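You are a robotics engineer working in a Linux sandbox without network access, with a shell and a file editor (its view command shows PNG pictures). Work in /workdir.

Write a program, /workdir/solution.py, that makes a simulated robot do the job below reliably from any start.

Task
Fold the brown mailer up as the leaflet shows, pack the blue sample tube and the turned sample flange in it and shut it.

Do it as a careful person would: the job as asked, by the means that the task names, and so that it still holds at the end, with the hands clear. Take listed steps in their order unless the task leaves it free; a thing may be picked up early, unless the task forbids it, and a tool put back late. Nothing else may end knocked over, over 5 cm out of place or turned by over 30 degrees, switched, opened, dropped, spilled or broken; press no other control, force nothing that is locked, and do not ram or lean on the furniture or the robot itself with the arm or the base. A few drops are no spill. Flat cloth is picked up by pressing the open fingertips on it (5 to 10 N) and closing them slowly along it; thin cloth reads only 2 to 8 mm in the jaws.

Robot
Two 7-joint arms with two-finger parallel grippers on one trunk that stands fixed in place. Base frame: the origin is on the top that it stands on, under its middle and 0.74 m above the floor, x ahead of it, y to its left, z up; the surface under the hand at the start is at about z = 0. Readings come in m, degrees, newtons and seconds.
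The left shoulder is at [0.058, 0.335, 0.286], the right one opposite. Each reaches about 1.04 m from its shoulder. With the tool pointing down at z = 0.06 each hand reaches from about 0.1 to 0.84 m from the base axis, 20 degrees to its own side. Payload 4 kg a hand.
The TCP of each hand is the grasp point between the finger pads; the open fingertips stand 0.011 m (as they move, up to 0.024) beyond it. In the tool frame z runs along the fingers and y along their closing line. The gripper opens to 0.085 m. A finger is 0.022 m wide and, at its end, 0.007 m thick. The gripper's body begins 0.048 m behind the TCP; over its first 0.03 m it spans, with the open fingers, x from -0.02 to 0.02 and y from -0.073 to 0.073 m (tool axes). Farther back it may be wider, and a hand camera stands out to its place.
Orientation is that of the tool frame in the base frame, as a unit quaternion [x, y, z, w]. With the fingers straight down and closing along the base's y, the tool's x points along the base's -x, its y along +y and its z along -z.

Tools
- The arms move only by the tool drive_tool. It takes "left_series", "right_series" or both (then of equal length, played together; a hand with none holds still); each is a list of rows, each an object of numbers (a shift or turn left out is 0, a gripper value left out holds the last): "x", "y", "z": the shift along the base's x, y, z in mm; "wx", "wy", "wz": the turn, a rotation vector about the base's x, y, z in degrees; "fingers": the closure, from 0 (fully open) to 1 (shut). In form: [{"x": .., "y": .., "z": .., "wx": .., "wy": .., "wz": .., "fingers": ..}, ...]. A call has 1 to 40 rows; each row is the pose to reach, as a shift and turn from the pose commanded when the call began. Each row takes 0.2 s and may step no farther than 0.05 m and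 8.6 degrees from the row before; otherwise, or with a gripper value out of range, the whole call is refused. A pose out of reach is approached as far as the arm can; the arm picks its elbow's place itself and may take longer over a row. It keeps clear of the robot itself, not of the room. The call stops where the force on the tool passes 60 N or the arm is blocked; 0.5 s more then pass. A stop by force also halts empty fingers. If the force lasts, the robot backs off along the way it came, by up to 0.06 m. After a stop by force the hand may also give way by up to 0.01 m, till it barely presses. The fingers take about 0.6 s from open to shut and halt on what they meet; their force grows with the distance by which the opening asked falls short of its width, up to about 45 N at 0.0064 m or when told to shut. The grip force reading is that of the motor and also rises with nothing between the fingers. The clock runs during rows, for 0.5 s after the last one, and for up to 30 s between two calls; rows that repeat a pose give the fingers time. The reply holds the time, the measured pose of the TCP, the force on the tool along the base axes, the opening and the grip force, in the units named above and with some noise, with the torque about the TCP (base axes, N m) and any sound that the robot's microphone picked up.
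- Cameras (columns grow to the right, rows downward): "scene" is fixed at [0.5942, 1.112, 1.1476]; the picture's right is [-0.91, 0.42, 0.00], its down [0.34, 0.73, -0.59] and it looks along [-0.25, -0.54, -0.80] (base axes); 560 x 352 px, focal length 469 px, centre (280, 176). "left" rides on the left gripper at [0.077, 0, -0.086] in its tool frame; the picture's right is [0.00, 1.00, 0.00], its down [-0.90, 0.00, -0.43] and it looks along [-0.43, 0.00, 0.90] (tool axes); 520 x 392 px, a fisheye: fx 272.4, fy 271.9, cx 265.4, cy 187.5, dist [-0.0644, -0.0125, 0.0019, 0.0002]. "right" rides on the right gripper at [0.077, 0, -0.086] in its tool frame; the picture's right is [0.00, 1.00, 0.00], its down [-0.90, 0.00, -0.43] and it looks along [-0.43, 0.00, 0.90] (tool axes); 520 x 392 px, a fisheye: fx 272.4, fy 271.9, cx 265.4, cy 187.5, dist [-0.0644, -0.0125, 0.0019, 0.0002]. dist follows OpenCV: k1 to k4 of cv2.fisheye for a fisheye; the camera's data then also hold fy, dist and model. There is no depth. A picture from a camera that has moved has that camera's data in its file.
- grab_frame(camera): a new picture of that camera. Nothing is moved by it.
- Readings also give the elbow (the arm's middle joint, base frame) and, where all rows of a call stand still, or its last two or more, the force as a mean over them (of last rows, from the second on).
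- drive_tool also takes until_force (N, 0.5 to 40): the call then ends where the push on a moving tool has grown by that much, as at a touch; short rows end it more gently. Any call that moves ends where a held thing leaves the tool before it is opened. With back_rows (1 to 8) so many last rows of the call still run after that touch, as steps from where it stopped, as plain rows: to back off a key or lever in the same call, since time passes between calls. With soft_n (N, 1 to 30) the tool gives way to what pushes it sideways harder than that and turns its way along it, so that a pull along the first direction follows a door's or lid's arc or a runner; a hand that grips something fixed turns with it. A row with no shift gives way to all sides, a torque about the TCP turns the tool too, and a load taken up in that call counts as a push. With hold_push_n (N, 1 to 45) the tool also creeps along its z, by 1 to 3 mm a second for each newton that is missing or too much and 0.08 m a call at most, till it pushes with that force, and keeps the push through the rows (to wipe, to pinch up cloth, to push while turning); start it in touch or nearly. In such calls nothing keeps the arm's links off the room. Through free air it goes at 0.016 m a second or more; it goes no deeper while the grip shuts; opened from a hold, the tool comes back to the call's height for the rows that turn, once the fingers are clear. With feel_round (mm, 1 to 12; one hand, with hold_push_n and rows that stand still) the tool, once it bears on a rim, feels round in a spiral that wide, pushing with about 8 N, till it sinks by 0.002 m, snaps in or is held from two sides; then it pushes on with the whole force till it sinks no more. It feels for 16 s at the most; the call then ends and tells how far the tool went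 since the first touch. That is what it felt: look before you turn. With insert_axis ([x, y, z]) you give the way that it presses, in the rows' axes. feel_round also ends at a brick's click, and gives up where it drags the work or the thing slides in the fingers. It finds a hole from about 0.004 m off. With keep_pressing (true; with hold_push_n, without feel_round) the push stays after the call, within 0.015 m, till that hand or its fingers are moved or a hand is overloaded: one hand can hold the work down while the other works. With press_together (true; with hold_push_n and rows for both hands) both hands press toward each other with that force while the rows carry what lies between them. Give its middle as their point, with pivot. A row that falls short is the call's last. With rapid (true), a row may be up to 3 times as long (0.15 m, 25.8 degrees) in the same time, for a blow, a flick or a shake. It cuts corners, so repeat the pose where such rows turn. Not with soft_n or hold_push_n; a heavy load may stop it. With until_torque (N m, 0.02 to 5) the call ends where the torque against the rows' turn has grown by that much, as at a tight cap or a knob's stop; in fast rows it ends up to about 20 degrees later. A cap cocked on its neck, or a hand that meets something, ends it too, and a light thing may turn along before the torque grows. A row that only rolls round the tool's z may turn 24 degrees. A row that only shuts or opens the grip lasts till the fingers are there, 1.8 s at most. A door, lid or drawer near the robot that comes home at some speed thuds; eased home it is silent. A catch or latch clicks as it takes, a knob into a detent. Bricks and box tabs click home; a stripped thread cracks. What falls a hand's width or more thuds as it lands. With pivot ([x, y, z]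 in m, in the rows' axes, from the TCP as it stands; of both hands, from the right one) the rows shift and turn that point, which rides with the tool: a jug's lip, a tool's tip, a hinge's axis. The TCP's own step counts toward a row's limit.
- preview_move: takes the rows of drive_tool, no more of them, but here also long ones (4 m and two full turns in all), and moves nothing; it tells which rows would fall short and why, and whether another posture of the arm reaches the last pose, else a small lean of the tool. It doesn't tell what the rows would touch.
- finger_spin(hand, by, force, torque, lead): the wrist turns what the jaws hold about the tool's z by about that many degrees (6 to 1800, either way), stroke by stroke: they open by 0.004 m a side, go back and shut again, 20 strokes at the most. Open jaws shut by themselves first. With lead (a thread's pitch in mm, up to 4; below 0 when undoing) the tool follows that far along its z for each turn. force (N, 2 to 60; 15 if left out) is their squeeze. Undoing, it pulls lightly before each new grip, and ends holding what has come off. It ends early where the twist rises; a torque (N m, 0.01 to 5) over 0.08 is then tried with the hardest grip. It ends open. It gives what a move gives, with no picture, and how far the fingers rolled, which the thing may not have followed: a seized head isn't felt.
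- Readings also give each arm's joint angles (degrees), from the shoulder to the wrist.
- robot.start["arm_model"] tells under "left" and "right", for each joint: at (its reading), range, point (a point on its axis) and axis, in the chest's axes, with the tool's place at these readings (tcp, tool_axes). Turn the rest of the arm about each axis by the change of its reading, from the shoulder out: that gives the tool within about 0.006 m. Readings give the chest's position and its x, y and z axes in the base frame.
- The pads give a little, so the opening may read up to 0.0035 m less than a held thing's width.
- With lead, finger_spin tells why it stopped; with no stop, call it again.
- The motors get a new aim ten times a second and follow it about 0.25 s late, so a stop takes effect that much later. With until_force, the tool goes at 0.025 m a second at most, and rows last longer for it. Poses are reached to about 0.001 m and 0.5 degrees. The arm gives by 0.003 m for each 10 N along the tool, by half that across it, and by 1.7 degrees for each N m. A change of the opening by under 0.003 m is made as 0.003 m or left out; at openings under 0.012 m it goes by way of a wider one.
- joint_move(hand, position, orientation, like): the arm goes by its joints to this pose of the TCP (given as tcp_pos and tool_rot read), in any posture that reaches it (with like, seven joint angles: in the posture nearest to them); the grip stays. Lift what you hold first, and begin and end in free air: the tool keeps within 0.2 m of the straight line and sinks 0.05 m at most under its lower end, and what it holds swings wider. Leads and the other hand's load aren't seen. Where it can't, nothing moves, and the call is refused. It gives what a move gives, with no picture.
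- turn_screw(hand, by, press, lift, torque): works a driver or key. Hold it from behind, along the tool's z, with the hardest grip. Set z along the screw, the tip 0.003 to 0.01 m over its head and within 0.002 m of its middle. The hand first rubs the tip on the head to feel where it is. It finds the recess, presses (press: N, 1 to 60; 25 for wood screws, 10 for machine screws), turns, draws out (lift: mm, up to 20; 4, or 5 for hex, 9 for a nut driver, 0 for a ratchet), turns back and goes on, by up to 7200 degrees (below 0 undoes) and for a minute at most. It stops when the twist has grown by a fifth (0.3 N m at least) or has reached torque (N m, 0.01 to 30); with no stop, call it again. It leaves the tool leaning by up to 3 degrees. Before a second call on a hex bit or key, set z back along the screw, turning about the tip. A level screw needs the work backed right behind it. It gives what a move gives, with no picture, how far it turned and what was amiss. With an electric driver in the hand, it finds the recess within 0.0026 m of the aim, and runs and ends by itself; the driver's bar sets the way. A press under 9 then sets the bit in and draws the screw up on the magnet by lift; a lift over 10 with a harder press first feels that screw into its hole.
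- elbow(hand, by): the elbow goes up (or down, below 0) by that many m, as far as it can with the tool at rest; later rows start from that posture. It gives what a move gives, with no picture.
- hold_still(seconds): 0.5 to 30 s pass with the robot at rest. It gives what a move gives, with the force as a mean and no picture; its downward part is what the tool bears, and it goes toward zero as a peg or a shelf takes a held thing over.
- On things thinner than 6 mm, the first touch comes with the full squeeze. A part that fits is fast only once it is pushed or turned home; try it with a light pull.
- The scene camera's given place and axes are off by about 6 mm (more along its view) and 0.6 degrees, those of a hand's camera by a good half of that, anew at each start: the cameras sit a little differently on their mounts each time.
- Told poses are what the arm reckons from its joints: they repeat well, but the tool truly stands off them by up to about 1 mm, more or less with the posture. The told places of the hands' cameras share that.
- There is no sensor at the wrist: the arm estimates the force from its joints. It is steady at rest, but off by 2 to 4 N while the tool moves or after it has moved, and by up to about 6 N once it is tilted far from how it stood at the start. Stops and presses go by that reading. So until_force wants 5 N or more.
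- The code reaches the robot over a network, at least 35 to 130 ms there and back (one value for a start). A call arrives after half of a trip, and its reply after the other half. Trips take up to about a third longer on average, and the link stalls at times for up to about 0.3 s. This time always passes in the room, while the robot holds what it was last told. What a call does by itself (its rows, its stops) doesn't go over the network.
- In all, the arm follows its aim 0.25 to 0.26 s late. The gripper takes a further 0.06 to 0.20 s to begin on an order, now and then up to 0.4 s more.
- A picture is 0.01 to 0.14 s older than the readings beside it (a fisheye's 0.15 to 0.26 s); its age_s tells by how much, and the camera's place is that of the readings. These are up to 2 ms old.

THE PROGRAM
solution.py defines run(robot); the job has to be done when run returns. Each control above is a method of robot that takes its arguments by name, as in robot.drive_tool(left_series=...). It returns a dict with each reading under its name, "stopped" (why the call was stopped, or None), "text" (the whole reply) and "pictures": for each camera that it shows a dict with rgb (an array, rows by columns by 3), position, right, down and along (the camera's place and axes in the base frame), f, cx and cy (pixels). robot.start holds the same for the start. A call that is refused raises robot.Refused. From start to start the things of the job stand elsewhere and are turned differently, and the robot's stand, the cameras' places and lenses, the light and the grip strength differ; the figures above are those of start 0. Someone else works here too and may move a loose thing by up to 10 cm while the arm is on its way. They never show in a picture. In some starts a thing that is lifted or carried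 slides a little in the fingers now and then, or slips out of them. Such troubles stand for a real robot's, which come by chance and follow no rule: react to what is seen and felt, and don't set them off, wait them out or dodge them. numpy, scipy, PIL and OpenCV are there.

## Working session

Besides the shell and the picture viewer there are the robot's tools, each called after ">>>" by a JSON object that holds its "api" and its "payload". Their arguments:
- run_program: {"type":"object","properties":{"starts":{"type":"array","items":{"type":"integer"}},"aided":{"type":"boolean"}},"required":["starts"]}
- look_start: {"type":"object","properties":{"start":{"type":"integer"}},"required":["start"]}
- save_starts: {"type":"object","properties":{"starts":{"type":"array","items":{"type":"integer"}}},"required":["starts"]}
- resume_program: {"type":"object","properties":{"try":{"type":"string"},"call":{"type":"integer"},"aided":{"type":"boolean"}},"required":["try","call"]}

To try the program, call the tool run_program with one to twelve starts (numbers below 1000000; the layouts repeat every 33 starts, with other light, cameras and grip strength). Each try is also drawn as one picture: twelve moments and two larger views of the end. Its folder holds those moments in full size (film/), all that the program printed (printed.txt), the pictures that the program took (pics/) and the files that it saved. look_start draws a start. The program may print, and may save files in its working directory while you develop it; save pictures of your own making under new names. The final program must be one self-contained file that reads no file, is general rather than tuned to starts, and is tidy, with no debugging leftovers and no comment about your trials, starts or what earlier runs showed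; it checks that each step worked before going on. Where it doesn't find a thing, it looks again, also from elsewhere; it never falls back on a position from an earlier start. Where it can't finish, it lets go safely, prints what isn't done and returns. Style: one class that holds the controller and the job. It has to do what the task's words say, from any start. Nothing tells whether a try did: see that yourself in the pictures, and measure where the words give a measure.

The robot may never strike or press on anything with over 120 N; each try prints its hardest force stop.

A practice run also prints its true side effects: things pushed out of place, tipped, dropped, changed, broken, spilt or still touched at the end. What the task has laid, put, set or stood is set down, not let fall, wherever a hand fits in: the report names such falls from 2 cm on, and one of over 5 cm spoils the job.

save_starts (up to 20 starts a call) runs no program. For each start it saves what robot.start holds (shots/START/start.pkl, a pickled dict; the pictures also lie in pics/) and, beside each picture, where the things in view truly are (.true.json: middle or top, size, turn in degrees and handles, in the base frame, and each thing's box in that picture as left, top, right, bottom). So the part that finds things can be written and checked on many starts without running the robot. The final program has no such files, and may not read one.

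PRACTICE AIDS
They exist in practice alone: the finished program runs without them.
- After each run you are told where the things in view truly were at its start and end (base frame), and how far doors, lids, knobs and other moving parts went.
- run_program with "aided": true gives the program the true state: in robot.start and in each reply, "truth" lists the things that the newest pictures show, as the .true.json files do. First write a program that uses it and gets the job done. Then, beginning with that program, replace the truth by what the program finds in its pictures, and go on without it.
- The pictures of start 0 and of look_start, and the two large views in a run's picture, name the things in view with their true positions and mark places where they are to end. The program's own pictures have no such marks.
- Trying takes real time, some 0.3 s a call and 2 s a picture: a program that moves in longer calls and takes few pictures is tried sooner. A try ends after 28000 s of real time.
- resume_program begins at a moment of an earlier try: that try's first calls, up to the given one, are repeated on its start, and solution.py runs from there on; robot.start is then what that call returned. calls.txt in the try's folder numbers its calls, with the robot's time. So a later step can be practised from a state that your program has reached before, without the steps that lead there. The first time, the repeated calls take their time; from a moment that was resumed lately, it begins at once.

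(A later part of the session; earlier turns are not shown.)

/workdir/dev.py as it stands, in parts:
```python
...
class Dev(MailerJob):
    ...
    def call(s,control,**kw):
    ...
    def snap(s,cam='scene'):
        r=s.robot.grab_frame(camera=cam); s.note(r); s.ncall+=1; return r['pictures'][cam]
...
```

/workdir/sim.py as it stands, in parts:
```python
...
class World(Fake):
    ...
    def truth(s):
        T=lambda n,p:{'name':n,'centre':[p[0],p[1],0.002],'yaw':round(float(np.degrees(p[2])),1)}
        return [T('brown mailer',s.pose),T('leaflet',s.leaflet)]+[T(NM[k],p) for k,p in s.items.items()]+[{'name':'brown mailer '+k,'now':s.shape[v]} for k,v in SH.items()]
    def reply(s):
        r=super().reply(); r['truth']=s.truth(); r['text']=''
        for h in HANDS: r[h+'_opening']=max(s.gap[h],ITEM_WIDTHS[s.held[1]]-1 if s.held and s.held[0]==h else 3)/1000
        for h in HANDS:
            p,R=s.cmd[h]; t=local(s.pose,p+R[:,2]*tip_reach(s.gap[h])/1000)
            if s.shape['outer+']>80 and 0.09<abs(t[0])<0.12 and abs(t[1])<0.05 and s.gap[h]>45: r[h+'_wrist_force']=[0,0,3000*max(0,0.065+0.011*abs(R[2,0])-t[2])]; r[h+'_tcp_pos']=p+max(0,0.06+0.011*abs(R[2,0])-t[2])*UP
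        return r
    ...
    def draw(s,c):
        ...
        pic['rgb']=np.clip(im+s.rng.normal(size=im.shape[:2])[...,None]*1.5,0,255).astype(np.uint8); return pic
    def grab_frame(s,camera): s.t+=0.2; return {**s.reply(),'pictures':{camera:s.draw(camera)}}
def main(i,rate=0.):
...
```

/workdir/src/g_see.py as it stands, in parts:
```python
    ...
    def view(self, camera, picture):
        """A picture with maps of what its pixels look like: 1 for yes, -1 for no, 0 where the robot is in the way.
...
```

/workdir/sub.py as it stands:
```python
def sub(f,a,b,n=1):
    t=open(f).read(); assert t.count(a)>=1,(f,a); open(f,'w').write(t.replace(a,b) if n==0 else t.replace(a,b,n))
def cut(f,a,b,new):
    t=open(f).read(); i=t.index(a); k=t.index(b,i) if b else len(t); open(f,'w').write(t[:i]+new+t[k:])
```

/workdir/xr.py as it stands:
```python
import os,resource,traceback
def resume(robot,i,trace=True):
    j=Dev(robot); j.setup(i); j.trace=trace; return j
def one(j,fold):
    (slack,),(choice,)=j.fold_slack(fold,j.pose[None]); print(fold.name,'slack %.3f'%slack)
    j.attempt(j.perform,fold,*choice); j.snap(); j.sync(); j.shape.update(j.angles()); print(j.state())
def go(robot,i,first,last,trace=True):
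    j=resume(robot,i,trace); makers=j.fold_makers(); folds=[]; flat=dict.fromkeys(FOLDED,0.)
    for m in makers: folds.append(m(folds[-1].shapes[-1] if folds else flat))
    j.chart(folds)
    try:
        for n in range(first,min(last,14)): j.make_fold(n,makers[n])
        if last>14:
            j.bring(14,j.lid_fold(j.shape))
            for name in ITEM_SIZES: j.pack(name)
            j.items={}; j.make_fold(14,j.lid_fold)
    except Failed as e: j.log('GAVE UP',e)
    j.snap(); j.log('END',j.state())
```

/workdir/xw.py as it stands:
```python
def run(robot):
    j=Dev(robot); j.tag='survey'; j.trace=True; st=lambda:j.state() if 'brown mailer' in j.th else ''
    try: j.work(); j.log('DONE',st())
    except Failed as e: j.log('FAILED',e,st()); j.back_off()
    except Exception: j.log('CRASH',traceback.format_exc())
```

>>> {"api": "run_program", "payload": {"starts": [13,28,31,17,1,10,23], "aided": true}}

```text
start 13: the program crashed; ended at 11 s after 6 calls; force stops 0; side effects: none; picture: runs/064_start13/film.png
truly, at the start (base frame, m): brown mailer middle [0.119, 0.164, 0.002], turned 21.0 degrees; blue sample tube middle [0.281, 0.425, 0.01], turned 76.0 degrees; brown mailer inside top [0.118, 0.168, 0.003], turned 21.0 degrees; turned sample flange middle [0.003, -0.095, 0.009], turned 21.0 degrees; tape measure middle [0.49, 0.76, 0.033], turned -120.0 degrees; brown mailer right front ear middle [0.269, 0.125, 0.002], turned to -0.0 degrees (shut 90.0, open 0.0); leaflet middle [0.528, 0.255, 0.133], turned -91.0 degrees; brown mailer right inner wall middle [0.31, 0.236, 0.002], turned to 0.0 degrees (shut 90.0, open 0.0); brown mailer right wall top middle [0.278, 0.224, 0.002], turned to 0.0 degrees (shut 90.0, open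 0.0); brown mailer right outer wall middle [0.246, 0.212, 0.002], turned to -0.0 degrees (shut 90.0, open 0.0); brown mailer front wall middle [0.151, 0.079, 0.002], turned to 0.0 degrees (shut 90.0, open 0.0); brown mailer right back ear middle [0.206, 0.292, 0.002], turned to 0.0 degrees (shut 90.0, open 0.0); brown mailer right lid wing middle [0.164, 0.373, 0.002], turned to 0.0 degrees (shut 90.0, open 0.0)
truly, at the end (base frame, m): brown mailer middle [0.119, 0.164, 0.002], turned 21.0 degrees; blue sample tube middle [0.281, 0.425, 0.01], turned 76.0 degrees; brown mailer inside top [0.118, 0.168, 0.003], turned 21.0 degrees; turned sample flange middle [0.003, -0.095, 0.009], turned 21.0 degrees; tape measure middle [0.49, 0.76, 0.033], turned -120.0 degrees
truly, parts that move: brown mailer right front ear turns from 90 (shut) to 0 (open) degrees: -0 at the start, -0 to -0 on the way, -0 at the end; brown mailer right inner wall turns from 90 (shut) to 0 (open) degrees: 0 at the start, 0 to 0 on the way, 0 at the end; brown mailer right wall top turns from 90 (shut) to 0 (open) degrees: 0 at the start, 0 to 0 on the way, 0 at the end; brown mailer right outer wall turns from 90 (shut) to 0 (open) degrees: -0 at the start, -0 to -0 on the way, -0 at the end; brown mailer front wall turns from 90 (shut) to 0 (open) degrees: 0 at the start, 0 to 0 on the way, 0 at the end; brown mailer right back ear turns from 90 (shut) to 0 (open) degrees: 0 at the start, 0 to 0 on the way, 0 at the end; brown mailer right lid wing turns from 90 (shut) to 0 (open) degrees: 0 at the start, 0 to 0 on the way, 0 at the end
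Traceback (most recent call last):
  File "solution.py", line 2184, in run
    try: j.work(); j.log('DONE',st())
         ~~~~~~^^
  File "solution.py", line 2026, in work
    self.survey()
    ~~~~~~~~~~~^^
  File "solution.py", line 1780, in survey
    views += self.look(unseen)
             ~~~~~~~~~^^^^^^^^
  File "solution.py", line 1686, in look
    return [self.grab(hand)]
            ~~~~~~~~~^^^^^^
  File "solution.py", line 1653, in grab
    return self.view(camera, self.call("grab_frame", camera=camera)["pictures"][camera])
                             ~~~~~~~~~^^^^^^^^^^^^^^^^^^^^^^^^^^^^^
  File "solution.py", line 2065, in call
    f.write(f"{s.ncall} {control} t{r['clock']} {[ (k,len(v)) for k,v in kw.items() if k.endswith('series')]} stop={r['stopped']}\n")
                                    ~^^^^^^^^^
KeyError: 'clock'

During handling of the above exception, another exception occurred:

Traceback (most recent call last):
  File "solution.py", line 2186, in run
    except Exception: j.log('CRASH',traceback.format_exc())
                      ~~~~~^^^^^^^^^^^^^^^^^^^^^^^^^^^^^^^^
  File "solution.py", line 2111, in _log
    with open('steps.txt','a') as f: print(s.ncall,f"t{s.reading['clock']:.0f}",*a,file=f)
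                                                       ~~~~~~~~~^^^^^^^^^
KeyError: 'clock'

start 28: the program crashed; ended at 6 s after 5 calls; force stops 0; side effects: none; picture: runs/064_start28/film.png
truly, at the start (base frame, m): brown mailer middle [0.208, 0.189, 0.002], turned -59.0 degrees; blue sample tube middle [0.325, 0.513, 0.01], turned 155.0 degrees; brown mailer inside top [0.212, 0.191, 0.003], turned -59.0 degrees; turned sample flange middle [0.0, 0.175, 0.009], turned 178.0 degrees; brown mailer right inner wall middle [0.313, 0.014, 0.002], turned to 0.0 degrees (shut 90.0, open 0.0); brown mailer right back ear middle [0.349, 0.127, 0.002], turned to 0.0 degrees (shut 90.0, open 0.0); brown mailer right wall top middle [0.295, 0.043, 0.002], turned to 0.0 degrees (shut 90.0, open 0.0); leaflet middle [0.585, 0.055, 0.133], turned -137.0 degrees; brown mailer right outer wall middle [0.277, 0.073, 0.002], turned to -0.0 degrees (shut 90.0, open 0.0); brown mailer right lid wing middle [0.422, 0.182, 0.002], turned to 0.0 degrees (shut 90.0, open 0.0); brown mailer right front ear middle [0.196, 0.035, 0.002], turned to -0.0 degrees (shut 90.0, open 0.0); brown mailer back wall middle [0.286, 0.236, 0.002], turned to -0.0 degrees (shut 90.0, open 0.0); brown mailer lid middle [0.362, 0.281, 0.002], turned to -0.0 degrees (shut 90.0, open 0.0); brown mailer front wall middle [0.131, 0.143, 0.002], turned to 0.0 degrees (shut 90.0, open 0.0); brown mailer tuck flap middle [0.436, 0.325, 0.002], turned to -0.0 degrees (shut 90.0, open 0.0); brown mailer left lid wing middle [0.304, 0.381, 0.002], turned to 0.0 degrees (shut 90.0, open 0.0)
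truly, at the end (base frame, m): brown mailer middle [0.208, 0.189, 0.002], turned -59.0 degrees; blue sample tube middle [0.325, 0.513, 0.01], turned 155.0 degrees; brown mailer inside top [0.212, 0.191, 0.003], turned -59.0 degrees; turned sample flange middle [0.0, 0.175, 0.009], turned 178.0 degrees; brown mailer tuck flap middle [0.436, 0.325, 0.002], turned to -0.0 degrees (shut 90.0, open 0.0); brown mailer right inner wall middle [0.313, 0.014, 0.002], turned to 0.0 degrees (shut 90.0, open 0.0); brown mailer left lid wing middle [0.304, 0.381, 0.002], turned to 0.0 degrees (shut 90.0, open 0.0); brown mailer right wall top middle [0.295, 0.043, 0.002], turned to 0.0 degrees (shut 90.0, open 0.0); brown mailer right front ear middle [0.196, 0.035, 0.002], turned to -0.0 degrees (shut 90.0, open 0.0); brown mailer lid middle [0.362, 0.281, 0.002], turned to -0.0 degrees (shut 90.0, open 0.0); brown mailer right outer wall middle [0.277, 0.073, 0.002], turned to -0.0 degrees (shut 90.0, open 0.0); brown mailer left back ear middle [0.22, 0.343, 0.002], turned to 0.0 degrees (shut 90.0, open 0.0); brown mailer right back ear middle [0.349, 0.127, 0.002], turned to 0.0 degrees (shut 90.0, open 0.0); leaflet middle [0.585, 0.055, 0.133], turned -137.0 degrees
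truly, parts that move: brown mailer right inner wall turns from 90 (shut) to 0 (open) degrees: 0 at the start, 0 to 0 on the way, 0 at the end; brown mailer right back ear turns from 90 (shut) to 0 (open) degrees: 0 at the start, 0 to 0 on the way, 0 at the end; brown mailer right wall top turns from 90 (shut) to 0 (open) degrees: 0 at the start, 0 to 0 on the way, 0 at the end; brown mailer right outer wall turns from 90 (shut) to 0 (open) degrees: -0 at the start, -0 to -0 on the way, -0 at the end; brown mailer right lid wing turns from 90 (shut) to 0 (open) degrees: 0 at the start, 0 to 0 on the way, 0 at the end; brown mailer right front ear turns from 90 (shut) to 0 (open) degrees: -0 at the start, -0 to -0 on the way, -0 at the end; brown mailer back wall turns from 90 (shut) to 0 (open) degrees: -0 at the start, -0 to -0 on the way, -0 at the end; brown mailer lid turns from 90 (shut) to 0 (open) degrees: -0 at the start, -0 to -0 on the way, -0 at the end
Traceback (most recent call last):
  File "solution.py", line 2184, in run
    try: j.work(); j.log('DONE',st())
         ~~~~~~^^
  File "solution.py", line 2026, in work
    self.survey()
    ~~~~~~~~~~~^^
  File "solution.py", line 1780, in survey
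    views += self.look(unseen)
             ~~~~~~~~~^^^^^^^^
  File "solution.py", line 1686, in look
    return [self.grab(hand)]
            ~~~~~~~~~^^^^^^
  File "solution.py", line 1653, in grab
    return self.view(camera, self.call("grab_frame", camera=camera)["pictures"][camera])
                             ~~~~~~~~~^^^^^^^^^^^^^^^^^^^^^^^^^^^^^
  File "solution.py", line 2065, in call
    f.write(f"{s.ncall} {control} t{r['clock']} {[ (k,len(v)) for k,v in kw.items() if k.endswith('series')]} stop={r['stopped']}\n")
                                    ~^^^^^^^^^
KeyError: 'clock'

During handling of the above exception, another exception occurred:

Traceback (most recent call last):
  File "solution.py", line 2186, in run
    except Exception: j.log('CRASH',traceback.format_exc())
                      ~~~~~^^^^^^^^^^^^^^^^^^^^^^^^^^^^^^^^
  File "solution.py", line 2111, in _log
    with open('steps.txt','a') as f: print(s.ncall,f"t{s.reading['clock']:.0f}",*a,file=f)
                                                       ~~~~~~~~~^^^^^^^^^
KeyError: 'clock'

start 31: the program crashed; ended at 5 s after 4 calls; force stops 0; side effects: none; picture: runs/064_start31/film.png
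truly, at the start (base frame, m): brown mailer middle [0.232, 0.458, 0.002], turned -149.0 degrees; blue sample tube middle [0.561, 0.532, 0.01], turned -94.0 degrees; brown mailer inside top [0.234, 0.454, 0.003], turned -149.0 degrees; turned sample flange middle [0.138, 0.047, 0.009], turned -74.0 degrees; leaflet middle [0.495, 0.041, 0.133], turned -132.0 degrees; brown mailer left inner wall middle [0.407, 0.563, 0.002], turned to 0.0 degrees (shut 90.0, open 0.0); brown mailer left wall top middle [0.378, 0.545, 0.002], turned to 0.0 degrees (shut 90.0, open 0.0); brown mailer left outer wall middle [0.348, 0.527, 0.002], turned to -0.0 degrees (shut 90.0, open 0.0); brown mailer left front ear middle [0.295, 0.599, 0.002], turned to -0.0 degrees (shut 90.0, open 0.0); brown mailer left back ear middle [0.386, 0.446, 0.002], turned to 0.0 degrees (shut 90.0, open 0.0); brown mailer front wall middle [0.186, 0.535, 0.002], turned to 0.0 degrees (shut 90.0, open 0.0); brown mailer tuck flap middle [0.368, 0.231, 0.002], turned to -0.0 degrees (shut 90.0, open 0.0); brown mailer left lid wing middle [0.424, 0.363, 0.002], turned to 0.0 degrees (shut 90.0, open 0.0); brown mailer back wall middle [0.279, 0.38, 0.002], turned to -0.0 degrees (shut 90.0, open 0.0); brown mailer right lid wing middle [0.226, 0.244, 0.002], turned to 0.0 degrees (shut 90.0, open 0.0); brown mailer lid middle [0.324, 0.304, 0.002], turned to -0.0 degrees (shut 90.0, open 0.0)
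truly, at the end (base frame, m): brown mailer middle [0.232, 0.458, 0.002], turned -149.0 degrees; blue sample tube middle [0.561, 0.532, 0.01], turned -94.0 degrees; brown mailer inside top [0.234, 0.454, 0.003], turned -149.0 degrees; turned sample flange middle [0.138, 0.047, 0.009], turned -74.0 degrees; brown mailer left inner wall middle [0.407, 0.563, 0.002], turned to 0.0 degrees (shut 90.0, open 0.0); brown mailer left wall top middle [0.378, 0.545, 0.002], turned to 0.0 degrees (shut 90.0, open 0.0); brown mailer left outer wall middle [0.348, 0.527, 0.002], turned to -0.0 degrees (shut 90.0, open 0.0); brown mailer left front ear middle [0.295, 0.599, 0.002], turned to -0.0 degrees (shut 90.0, open 0.0); brown mailer left back ear middle [0.386, 0.446, 0.002], turned to 0.0 degrees (shut 90.0, open 0.0); leaflet middle [0.495, 0.041, 0.133], turned -132.0 degrees; brown mailer front wall middle [0.186, 0.535, 0.002], turned to 0.0 degrees (shut 90.0, open 0.0); brown mailer left lid wing middle [0.424, 0.363, 0.002], turned to 0.0 degrees (shut 90.0, open 0.0); brown mailer back wall middle [0.279, 0.38, 0.002], turned to -0.0 degrees (shut 90.0, open 0.0)
truly, parts that move: brown mailer left inner wall turns from 90 (shut) to 0 (open) degrees: 0 at the start, 0 to 0 on the way, 0 at the end; brown mailer left wall top turns from 90 (shut) to 0 (open) degrees: 0 at the start, 0 to 0 on the way, 0 at the end; brown mailer left outer wall turns from 90 (shut) to 0 (open) degrees: -0 at the start, -0 to -0 on the way, -0 at the end; brown mailer left front ear turns from 90 (shut) to 0 (open) degrees: -0 at the start, -0 to -0 on the way, -0 at the end; brown mailer left back ear turns from 90 (shut) to 0 (open) degrees: 0 at the start, 0 to 0 on the way,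 0 at the end; brown mailer front wall turns from 90 (shut) to 0 (open) degrees: 0 at the start, 0 to 0 on the way, 0 at the end; brown mailer tuck flap turns from 90 (shut) to 0 (open) degrees: -0 at the start, -0 to -0 on the way, -0 at the end; brown mailer left lid wing turns from 90 (shut) to 0 (open) degrees: 0 at the start, 0 to 0 on the way, 0 at the end
Traceback (most recent call last):
  File "solution.py", line 2184, in run
    try: j.work(); j.log('DONE',st())
         ~~~~~~^^
  File "solution.py", line 2026, in work
    self.survey()
    ~~~~~~~~~~~^^
  File "solution.py", line 1780, in survey
    views += self.look(unseen)
             ~~~~~~~~~^^^^^^^^
  File "solution.py", line 1686, in look
    return [self.grab(hand)]
            ~~~~~~~~~^^^^^^
  File "solution.py", line 1653, in grab
    return self.view(camera, self.call("grab_frame", camera=camera)["pictures"][camera])
                             ~~~~~~~~~^^^^^^^^^^^^^^^^^^^^^^^^^^^^^
  File "solution.py", line 2065, in call
    f.write(f"{s.ncall} {control} t{r['clock']} {[ (k,len(v)) for k,v in kw.items() if k.endswith('series')]} stop={r['stopped']}\n")
                                    ~^^^^^^^^^
KeyError: 'clock'

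During handling of the above exception, another exception occurred:

Traceback (most recent call last):
  File "solution.py", line 2186, in run
    except Exception: j.log('CRASH',traceback.format_exc())
                      ~~~~~^^^^^^^^^^^^^^^^^^^^^^^^^^^^^^^^
  File "solution.py", line 2111, in _log
    with open('steps.txt','a') as f: print(s.ncall,f"t{s.reading['clock']:.0f}",*a,file=f)
                                                       ~~~~~~~~~^^^^^^^^^
KeyError: 'clock'

start 17: the program crashed; ended at 8 s after 6 calls; force stops 0; side effects: none; picture: runs/064_start17/film.png
truly, at the start (base frame, m): brown mailer middle [0.184, -0.016, 0.002], turned -19.0 degrees; blue sample tube middle [0.191, 0.37, 0.01], turned -133.0 degrees; brown mailer inside top [0.185, -0.012, 0.003], turned -19.0 degrees; turned sample flange middle [0.009, -0.243, 0.009], turned 75.0 degrees; leaflet middle [0.554, -0.062, 0.133], turned -101.0 degrees; brown mailer right lid wing middle [0.352, 0.116, 0.002], turned to 0.0 degrees (shut 90.0, open 0.0); brown mailer right inner wall middle [0.376, -0.084, 0.002], turned to 0.0 degrees (shut 90.0, open 0.0); brown mailer tuck flap middle [0.271, 0.234, 0.002], turned to -0.0 degrees (shut 90.0, open 0.0); brown mailer right wall top middle [0.344, -0.072, 0.002], turned to 0.0 degrees (shut 90.0, open 0.0); brown mailer lid middle [0.243, 0.153, 0.002], turned to -0.0 degrees (shut 90.0, open 0.0); brown mailer right back ear middle [0.332, 0.026, 0.002], turned to 0.0 degrees (shut 90.0, open 0.0); brown mailer right front ear middle [0.273, -0.142, 0.002], turned to -0.0 degrees (shut 90.0, open 0.0); brown mailer right outer wall middle [0.311, -0.061, 0.002], turned to -0.0 degrees (shut 90.0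, open 0.0); brown mailer back wall middle [0.214, 0.069, 0.002], turned to -0.0 degrees (shut 90.0, open 0.0); brown mailer left lid wing middle [0.134, 0.192, 0.002], turned to 0.0 degrees (shut 90.0, open 0.0); brown mailer left back ear middle [0.094, 0.11, 0.002], turned to 0.0 degrees (shut 90.0, open 0.0)
truly, at the end (base frame, m): brown mailer middle [0.184, -0.016, 0.002], turned -19.0 degrees; blue sample tube middle [0.191, 0.37, 0.01], turned -133.0 degrees; brown mailer inside top [0.185, -0.012, 0.003], turned -19.0 degrees; turned sample flange middle [0.009, -0.243, 0.009], turned 75.0 degrees; brown mailer right lid wing middle [0.352, 0.116, 0.002], turned to 0.0 degrees (shut 90.0, open 0.0); brown mailer tuck flap middle [0.271, 0.234, 0.002], turned to -0.0 degrees (shut 90.0, open 0.0); leaflet middle [0.554, -0.062, 0.133], turned -101.0 degrees; brown mailer lid middle [0.243, 0.153, 0.002], turned to -0.0 degrees (shut 90.0, open 0.0); brown mailer right back ear middle [0.332, 0.026, 0.002], turned to 0.0 degrees (shut 90.0, open 0.0); brown mailer back wall middle [0.214, 0.069, 0.002], turned to -0.0 degrees (shut 90.0, open 0.0); brown mailer right front ear middle [0.273, -0.142, 0.002], turned to -0.0 degrees (shut 90.0, open 0.0); brown mailer right wall top middle [0.344, -0.072, 0.002], turned to 0.0 degrees (shut 90.0, open 0.0); brown mailer right outer wall middle [0.311, -0.061, 0.002], turned to -0.0 degrees (shut 90.0, open 0.0); brown mailer right inner wall middle [0.376, -0.084, 0.002], turned to 0.0 degrees (shut 90.0, open 0.0); brown mailer left lid wing middle [0.134, 0.192, 0.002], turned to 0.0 degrees (shut 90.0, open 0.0); brown mailer front wall middle [0.154, -0.101, 0.002], turned to 0.0 degrees (shut 90.0, open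 0.0)
truly, parts that move: brown mailer right lid wing turns from 90 (shut) to 0 (open) degrees: 0 at the start, 0 to 0 on the way, 0 at the end; brown mailer right inner wall turns from 90 (shut) to 0 (open) degrees: 0 at the start, 0 to 0 on the way, 0 at the end; brown mailer tuck flap turns from 90 (shut) to 0 (open) degrees: -0 at the start, -0 to -0 on the way, -0 at the end; brown mailer right wall top turns from 90 (shut) to 0 (open) degrees: 0 at the start, 0 to 0 on the way, 0 at the end; brown mailer lid turns from 90 (shut) to 0 (open) degrees: -0 at the start, -0 to -0 on the way, -0 at the end; brown mailer right back ear turns from 90 (shut) to 0 (open) degrees: 0 at the start, 0 to 0 on the way, 0 at the end; brown mailer right front ear turns from 90 (shut) to 0 (open) degrees: -0 at the start, -0 to -0 on the way, -0 at the end; brown mailer right outer wall turns from 90 (shut) to 0 (open) degrees: -0 at the start, -0 to -0 on the way, -0 at the end
Traceback (most recent call last):
  File "solution.py", line 2184, in run
    try: j.work(); j.log('DONE',st())
         ~~~~~~^^
  File "solution.py", line 2026, in work
    self.survey()
    ~~~~~~~~~~~^^
  File "solution.py", line 1780, in survey
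    views += self.look(unseen)
             ~~~~~~~~~^^^^^^^^
  File "solution.py", line 1686, in look
    return [self.grab(hand)]
            ~~~~~~~~~^^^^^^
  File "solution.py", line 1653, in grab
    return self.view(camera, self.call("grab_frame", camera=camera)["pictures"][camera])
                             ~~~~~~~~~^^^^^^^^^^^^^^^^^^^^^^^^^^^^^
  File "solution.py", line 2065, in call
    f.write(f"{s.ncall} {control} t{r['clock']} {[ (k,len(v)) for k,v in kw.items() if k.endswith('series')]} stop={r['stopped']}\n")
                                    ~^^^^^^^^^
KeyError: 'clock'

During handling of the above exception, another exception occurred:

Traceback (most recent call last):
  File "solution.py", line 2186, in run
    except Exception: j.log('CRASH',traceback.format_exc())
                      ~~~~~^^^^^^^^^^^^^^^^^^^^^^^^^^^^^^^^
  File "solution.py", line 2111, in _log
    with open('steps.txt','a') as f: print(s.ncall,f"t{s.reading['clock']:.0f}",*a,file=f)
                                                       ~~~~~~~~~^^^^^^^^^
KeyError: 'clock'

start 1: the program crashed; ended at 6 s after 5 calls; force stops 0; side effects: none; picture: runs/064_start1/film.png
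truly, at the start (base frame, m): brown mailer middle [0.127, -0.152, 0.002], turned -93.0 degrees; blue sample tube middle [0.146, 0.229, 0.01], turned -54.0 degrees; brown mailer inside top [0.131, -0.152, 0.003], turned -93.0 degrees; turned sample flange middle [0.251, -0.355, 0.009], turned 55.0 degrees; leaflet middle [0.565, -0.238, 0.133], turned -98.0 degrees; brown mailer tuck flap middle [0.391, -0.166, 0.002], turned to -0.0 degrees (shut 90.0, open 0.0); brown mailer left lid wing middle [0.313, -0.046, 0.002], turned to 0.0 degrees (shut 90.0, open 0.0); brown mailer lid middle [0.306, -0.161, 0.002], turned to -0.0 degrees (shut 90.0, open 0.0); brown mailer left back ear middle [0.222, -0.03, 0.002], turned to 0.0 degrees (shut 90.0, open 0.0); brown mailer back wall middle [0.217, -0.157, 0.002], turned to -0.0 degrees (shut 90.0, open 0.0); brown mailer right lid wing middle [0.301, -0.276, 0.002], turned to 0.0 degrees (shut 90.0, open 0.0); brown mailer right back ear middle [0.209, -0.282, 0.002], turned to 0.0 degrees (shut 90.0, open 0.0)
truly, at the end (base frame, m): brown mailer middle [0.127, -0.152, 0.002], turned -93.0 degrees; blue sample tube middle [0.146, 0.229, 0.01], turned -54.0 degrees; brown mailer inside top [0.131, -0.152, 0.003], turned -93.0 degrees; turned sample flange middle [0.251, -0.355, 0.009], turned 55.0 degrees; leaflet middle [0.565, -0.238, 0.133], turned -98.0 degrees; brown mailer tuck flap middle [0.391, -0.166, 0.002], turned to -0.0 degrees (shut 90.0, open 0.0); brown mailer left lid wing middle [0.313, -0.046, 0.002], turned to 0.0 degrees (shut 90.0, open 0.0); brown mailer lid middle [0.306, -0.161, 0.002], turned to -0.0 degrees (shut 90.0, open 0.0); brown mailer right inner wall middle [0.116, -0.356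, 0.002], turned to 0.0 degrees (shut 90.0, open 0.0); brown mailer right wall top middle [0.118, -0.321, 0.002], turned to 0.0 degrees (shut 90.0, open 0.0); brown mailer left back ear middle [0.222, -0.03, 0.002], turned to 0.0 degrees (shut 90.0, open 0.0); brown mailer back wall middle [0.217, -0.157, 0.002], turned to -0.0 degrees (shut 90.0, open 0.0); brown mailer right lid wing middle [0.301, -0.276, 0.002], turned to 0.0 degrees (shut 90.0, open 0.0); brown mailer right outer wall middle [0.12, -0.287, 0.002], turned to -0.0 degrees (shut 90.0, open 0.0); brown mailer right back ear middle [0.209, -0.282, 0.002], turned to 0.0 degrees (shut 90.0, open 0.0); brown mailer right front ear middle [0.031, -0.273, 0.002], turned to -0.0 degrees (shut 90.0, open 0.0)
truly, parts that move: brown mailer tuck flap turns from 90 (shut) to 0 (open) degrees: -0 at the start, -0 to -0 on the way, -0 at the end; brown mailer left lid wing turns from 90 (shut) to 0 (open) degrees: 0 at the start, 0 to 0 on the way, 0 at the end; brown mailer lid turns from 90 (shut) to 0 (open) degrees: -0 at the start, -0 to -0 on the way, -0 at the end; brown mailer left back ear turns from 90 (shut) to 0 (open) degrees: 0 at the start, 0 to 0 on the way, 0 at the end; brown mailer back wall turns from 90 (shut) to 0 (open) degrees: -0 at the start, -0 to -0 on the way, -0 at the end; brown mailer right lid wing turns from 90 (shut) to 0 (open) degrees: 0 at the start, 0 to 0 on the way, 0 at the end; brown mailer right back ear turns from 90 (shut) to 0 (open) degrees: 0 at the start, 0 to 0 on the way, 0 at the end; brown mailer right inner wall turns from 90 (shut) to 0 (open) degrees: 0 at the start, 0 to 0 on the way, 0 at the end
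Traceback (most recent call last):
  File "solution.py", line 2184, in run
    try: j.work(); j.log('DONE',st())
         ~~~~~~^^
  File "solution.py", line 2026, in work
    self.survey()
    ~~~~~~~~~~~^^
  File "solution.py", line 1780, in survey
    views += self.look(unseen)
             ~~~~~~~~~^^^^^^^^
  File "solution.py", line 1686, in look
    return [self.grab(hand)]
            ~~~~~~~~~^^^^^^
  File "solution.py", line 1653, in grab
    return self.view(camera, self.call("grab_frame", camera=camera)["pictures"][camera])
                             ~~~~~~~~~^^^^^^^^^^^^^^^^^^^^^^^^^^^^^
  File "solution.py", line 2065, in call
    f.write(f"{s.ncall} {control} t{r['clock']} {[ (k,len(v)) for k,v in kw.items() if k.endswith('series')]} stop={r['stopped']}\n")
                                    ~^^^^^^^^^
KeyError: 'clock'

During handling of the above exception, another exception occurred:

Traceback (most recent call last):
  File "solution.py", line 2186, in run
    except Exception: j.log('CRASH',traceback.format_exc())
                      ~~~~~^^^^^^^^^^^^^^^^^^^^^^^^^^^^^^^^
  File "solution.py", line 2111, in _log
    with open('steps.txt','a') as f: print(s.ncall,f"t{s.reading['clock']:.0f}",*a,file=f)
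                                                       ~~~~~~~~~^^^^^^^^^
KeyError: 'clock'

start 10: the program crashed; ended at 7 s after 5 calls; force stops 0; side effects: none; picture: runs/064_start10/film.png
truly, at the start (base frame, m): brown mailer middle [0.31, 0.385, 0.002], turned -156.0 degrees; blue sample tube middle [0.544, 0.576, 0.01], turned -81.0 degrees; brown mailer inside top [0.311, 0.382, 0.003], turned -156.0 degrees; turned sample flange middle [0.223, 0.1, 0.009], turned 7.0 degrees; brown mailer left front ear middle [0.389, 0.518, 0.002], turned to -0.0 degrees (shut 90.0, open 0.0); brown mailer left wall top middle [0.465, 0.454, 0.002], turned to 0.0 degrees (shut 90.0, open 0.0); brown mailer left inner wall middle [0.496, 0.468, 0.002], turned to 0.0 degrees (shut 90.0, open 0.0); brown mailer left outer wall middle [0.433, 0.44, 0.002], turned to -0.0 degrees (shut 90.0, open 0.0); brown mailer tuck flap middle [0.417, 0.143, 0.002], turned to -0.0 degrees (shut 90.0, open 0.0); brown mailer right lid wing middle [0.277, 0.174, 0.002], turned to 0.0 degrees (shut 90.0, open 0.0); brown mailer left back ear middle [0.461, 0.355, 0.002], turned to 0.0 degrees (shut 90.0, open 0.0); brown mailer lid middle [0.382, 0.221, 0.002], turned to -0.0 degrees (shut 90.0, open 0.0); brown mailer front wall middle [0.273, 0.468, 0.002], turned to 0.0 degrees (shut 90.0, open 0.0); leaflet middle [0.638, 0.164, 0.133], turned -120.0 degrees; brown mailer right back ear middle [0.23, 0.253, 0.002], turned to 0.0 degrees (shut 90.0, open 0.0); brown mailer left lid wing middle [0.488, 0.268, 0.002], turned to 0.0 degrees (shut 90.0, open 0.0)
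truly, at the end (base frame, m): brown mailer middle [0.31, 0.385, 0.002], turned -156.0 degrees; blue sample tube middle [0.544, 0.576, 0.01], turned -81.0 degrees; brown mailer inside top [0.311, 0.382, 0.003], turned -156.0 degrees; turned sample flange middle [0.223, 0.1, 0.009], turned 7.0 degrees; brown mailer tuck flap middle [0.417, 0.143, 0.002], turned to -0.0 degrees (shut 90.0, open 0.0); brown mailer left inner wall middle [0.496, 0.468, 0.002], turned to 0.0 degrees (shut 90.0, open 0.0); brown mailer right lid wing middle [0.277, 0.174, 0.002], turned to 0.0 degrees (shut 90.0, open 0.0); brown mailer lid middle [0.382, 0.221, 0.002], turned to -0.0 degrees (shut 90.0, open 0.0); brown mailer left wall top middle [0.465, 0.454, 0.002], turned to 0.0 degrees (shut 90.0, open 0.0); leaflet middle [0.638, 0.164, 0.133], turned -120.0 degrees; brown mailer left outer wall middle [0.433, 0.44, 0.002], turned to -0.0 degrees (shut 90.0, open 0.0); brown mailer left front ear middle [0.389, 0.518, 0.002], turned to -0.0 degrees (shut 90.0, open 0.0); brown mailer left back ear middle [0.461, 0.355, 0.002], turned to 0.0 degrees (shut 90.0, open 0.0); brown mailer right back ear middle [0.23, 0.253, 0.002], turned to 0.0 degrees (shut 90.0, open 0.0); brown mailer left lid wing middle [0.488, 0.268, 0.002], turned to 0.0 degrees (shut 90.0, open 0.0); brown mailer back wall middle [0.346, 0.303, 0.002], turned to -0.0 degrees (shut 90.0, open 0.0)
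truly, parts that move: brown mailer left front ear turns from 90 (shut) to 0 (open) degrees: -0 at the start, -0 to -0 on the way, -0 at the end; brown mailer left wall top turns from 90 (shut) to 0 (open) degrees: 0 at the start, 0 to 0 on the way, 0 at the end; brown mailer left inner wall turns from 90 (shut) to 0 (open) degrees: 0 at the start, 0 to 0 on the way, 0 at the end; brown mailer left outer wall turns from 90 (shut) to 0 (open) degrees: -0 at the start, -0 to -0 on the way, -0 at the end; brown mailer tuck flap turns from 90 (shut) to 0 (open) degrees: -0 at the start, -0 to -0 on the way, -0 at the end; brown mailer right lid wing turns from 90 (shut) to 0 (open) degrees: 0 at the start, 0 to 0 on the way, 0 at the end; brown mailer left back ear turns from 90 (shut) to 0 (open) degrees: 0 at the start, 0 to 0 on the way, 0 at the end; brown mailer lid turns from 90 (shut) to 0 (open) degrees: -0 at the start, -0 to -0 on the way, -0 at the end
Traceback (most recent call last):
  File "solution.py", line 2184, in run
    try: j.work(); j.log('DONE',st())
         ~~~~~~^^
  File "solution.py", line 2026, in work
    self.survey()
    ~~~~~~~~~~~^^
  File "solution.py", line 1780, in survey
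    views += self.look(unseen)
             ~~~~~~~~~^^^^^^^^
  File "solution.py", line 1686, in look
    return [self.grab(hand)]
            ~~~~~~~~~^^^^^^
  File "solution.py", line 1653, in grab
    return self.view(camera, self.call("grab_frame", camera=camera)["pictures"][camera])
                             ~~~~~~~~~^^^^^^^^^^^^^^^^^^^^^^^^^^^^^
  File "solution.py", line 2065, in call
    f.write(f"{s.ncall} {control} t{r['clock']} {[ (k,len(v)) for k,v in kw.items() if k.endswith('series')]} stop={r['stopped']}\n")
                                    ~^^^^^^^^^
KeyError: 'clock'

During handling of the above exception, another exception occurred:

Traceback (most recent call last):
  File "solution.py", line 2186, in run
    except Exception: j.log('CRASH',traceback.format_exc())
                      ~~~~~^^^^^^^^^^^^^^^^^^^^^^^^^^^^^^^^
  File "solution.py", line 2111, in _log
    with open('steps.txt','a') as f: print(s.ncall,f"t{s.reading['clock']:.0f}",*a,file=f)
                                                       ~~~~~~~~~^^^^^^^^^
KeyError: 'clock'

start 23: the program crashed; ended at 6 s after 4 calls; force stops 0; side effects: none; picture: runs/064_start23/film.png
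truly, at the start (base frame, m): brown mailer middle [0.105, 0.158, 0.002], turned 27.0 degrees; blue sample tube middle [0.175, 0.589, 0.01], turned -112.0 degrees; brown mailer inside top [0.103, 0.162, 0.003], turned 27.0 degrees; turned sample flange middle [0.102, -0.082, 0.009], turned 90.0 degrees; leaflet middle [0.485, 0.178, 0.133], turned -85.0 degrees; brown mailer right front ear middle [0.258, 0.137, 0.002], turned to -0.0 degrees (shut 90.0, open 0.0); brown mailer front wall middle [0.147, 0.078, 0.002], turned to 0.0 degrees (shut 90.0, open 0.0); brown mailer right wall top middle [0.256, 0.237, 0.002], turned to 0.0 degrees (shut 90.0, open 0.0); brown mailer right inner wall middle [0.286, 0.252, 0.002], turned to 0.0 degrees (shut 90.0, open 0.0); brown mailer right outer wall middle [0.225, 0.22, 0.002], turned to -0.0 degrees (shut 90.0, open 0.0); tape measure middle [0.489, 0.86, 0.033], turned -120.0 degrees; brown mailer right back ear middle [0.176, 0.296, 0.002], turned to 0.0 degrees (shut 90.0, open 0.0); brown mailer left front ear middle [0.034, 0.021, 0.002], turned to -0.0 degrees (shut 90.0, open 0.0)
truly, at the end (base frame, m): brown mailer middle [0.105, 0.158, 0.002], turned 27.0 degrees; blue sample tube middle [0.175, 0.589, 0.01], turned -112.0 degrees; brown mailer inside top [0.103, 0.162, 0.003], turned 27.0 degrees; turned sample flange middle [0.102, -0.082, 0.009], turned 90.0 degrees; tape measure middle [0.489, 0.86, 0.033], turned -120.0 degrees
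truly, parts that move: brown mailer right front ear turns from 90 (shut) to 0 (open) degrees: -0 at the start, -0 to -0 on the way, -0 at the end; brown mailer front wall turns from 90 (shut) to 0 (open) degrees: 0 at the start, 0 to 0 on the way, 0 at the end; brown mailer right wall top turns from 90 (shut) to 0 (open) degrees: 0 at the start, 0 to 0 on the way, 0 at the end; brown mailer right inner wall turns from 90 (shut) to 0 (open) degrees: 0 at the start, 0 to 0 on the way, 0 at the end; brown mailer right outer wall turns from 90 (shut) to 0 (open) degrees: -0 at the start, -0 to -0 on the way, -0 at the end; brown mailer right back ear turns from 90 (shut) to 0 (open) degrees: 0 at the start, 0 to 0 on the way, 0 at the end; brown mailer left front ear turns from 90 (shut) to 0 (open) degrees: -0 at the start, -0 to -0 on the way, -0 at the end
Traceback (most recent call last):
  File "solution.py", line 2184, in run
    try: j.work(); j.log('DONE',st())
         ~~~~~~^^
  File "solution.py", line 2026, in work
    self.survey()
    ~~~~~~~~~~~^^
  File "solution.py", line 1780, in survey
    views += self.look(unseen)
             ~~~~~~~~~^^^^^^^^
  File "solution.py", line 1686, in look
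    return [self.grab(hand)]
            ~~~~~~~~~^^^^^^
  File "solution.py", line 1653, in grab
    return self.view(camera, self.call("grab_frame", camera=camera)["pictures"][camera])
                             ~~~~~~~~~^^^^^^^^^^^^^^^^^^^^^^^^^^^^^
  File "solution.py", line 2065, in call
    f.write(f"{s.ncall} {control} t{r['clock']} {[ (k,len(v)) for k,v in kw.items() if k.endswith('series')]} stop={r['stopped']}\n")
                                    ~^^^^^^^^^
KeyError: 'clock'

During handling of the above exception, another exception occurred:

Traceback (most recent call last):
  File "solution.py", line 2186, in run
    except Exception: j.log('CRASH',traceback.format_exc())
                      ~~~~~^^^^^^^^^^^^^^^^^^^^^^^^^^^^^^^^
  File "solution.py", line 2111, in _log
    with open('steps.txt','a') as f: print(s.ncall,f"t{s.reading['clock']:.0f}",*a,file=f)
                                                       ~~~~~~~~~^^^^^^^^^
KeyError: 'clock'
```

```bash
cd /workdir && export OMP_NUM_THREADS=1 && python - <<'E'
from sub import *
sub('src/g_see.py','self.call("grab_frame", camera=camera)["pictures"]','self.robot.grab_frame(camera=camera)["pictures"]')
open('dev.py','a').write('''def _grab(s,camera): return s.view(camera,s.snap(camera))
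Dev.grab=_grab
''')
sub('sim.py',"return {**s.reply(),'pictures':{camera:s.draw(camera)}}","return {'truth':s.truth(),'pictures':{camera:s.draw(camera)}}")
E
python build.py dev.py xr.py xw.py; python sim.py 10 | tail -1; tail -1 /tmp/sim10/steps.txt | cut -c1-100; grep RESULT /tmp/fake_all.txt
```

```text
RESULT 10 t1211 cpu90 rss 350 [] {} ['-27,2,0', '36,-15,0']
781 t1210 DONE [0.284 0.243 0.002 148.5 tNone] f=90 b=89 lid=90 tuck=88 fe-=89 fe+=89 be-=90 be+=91 
```

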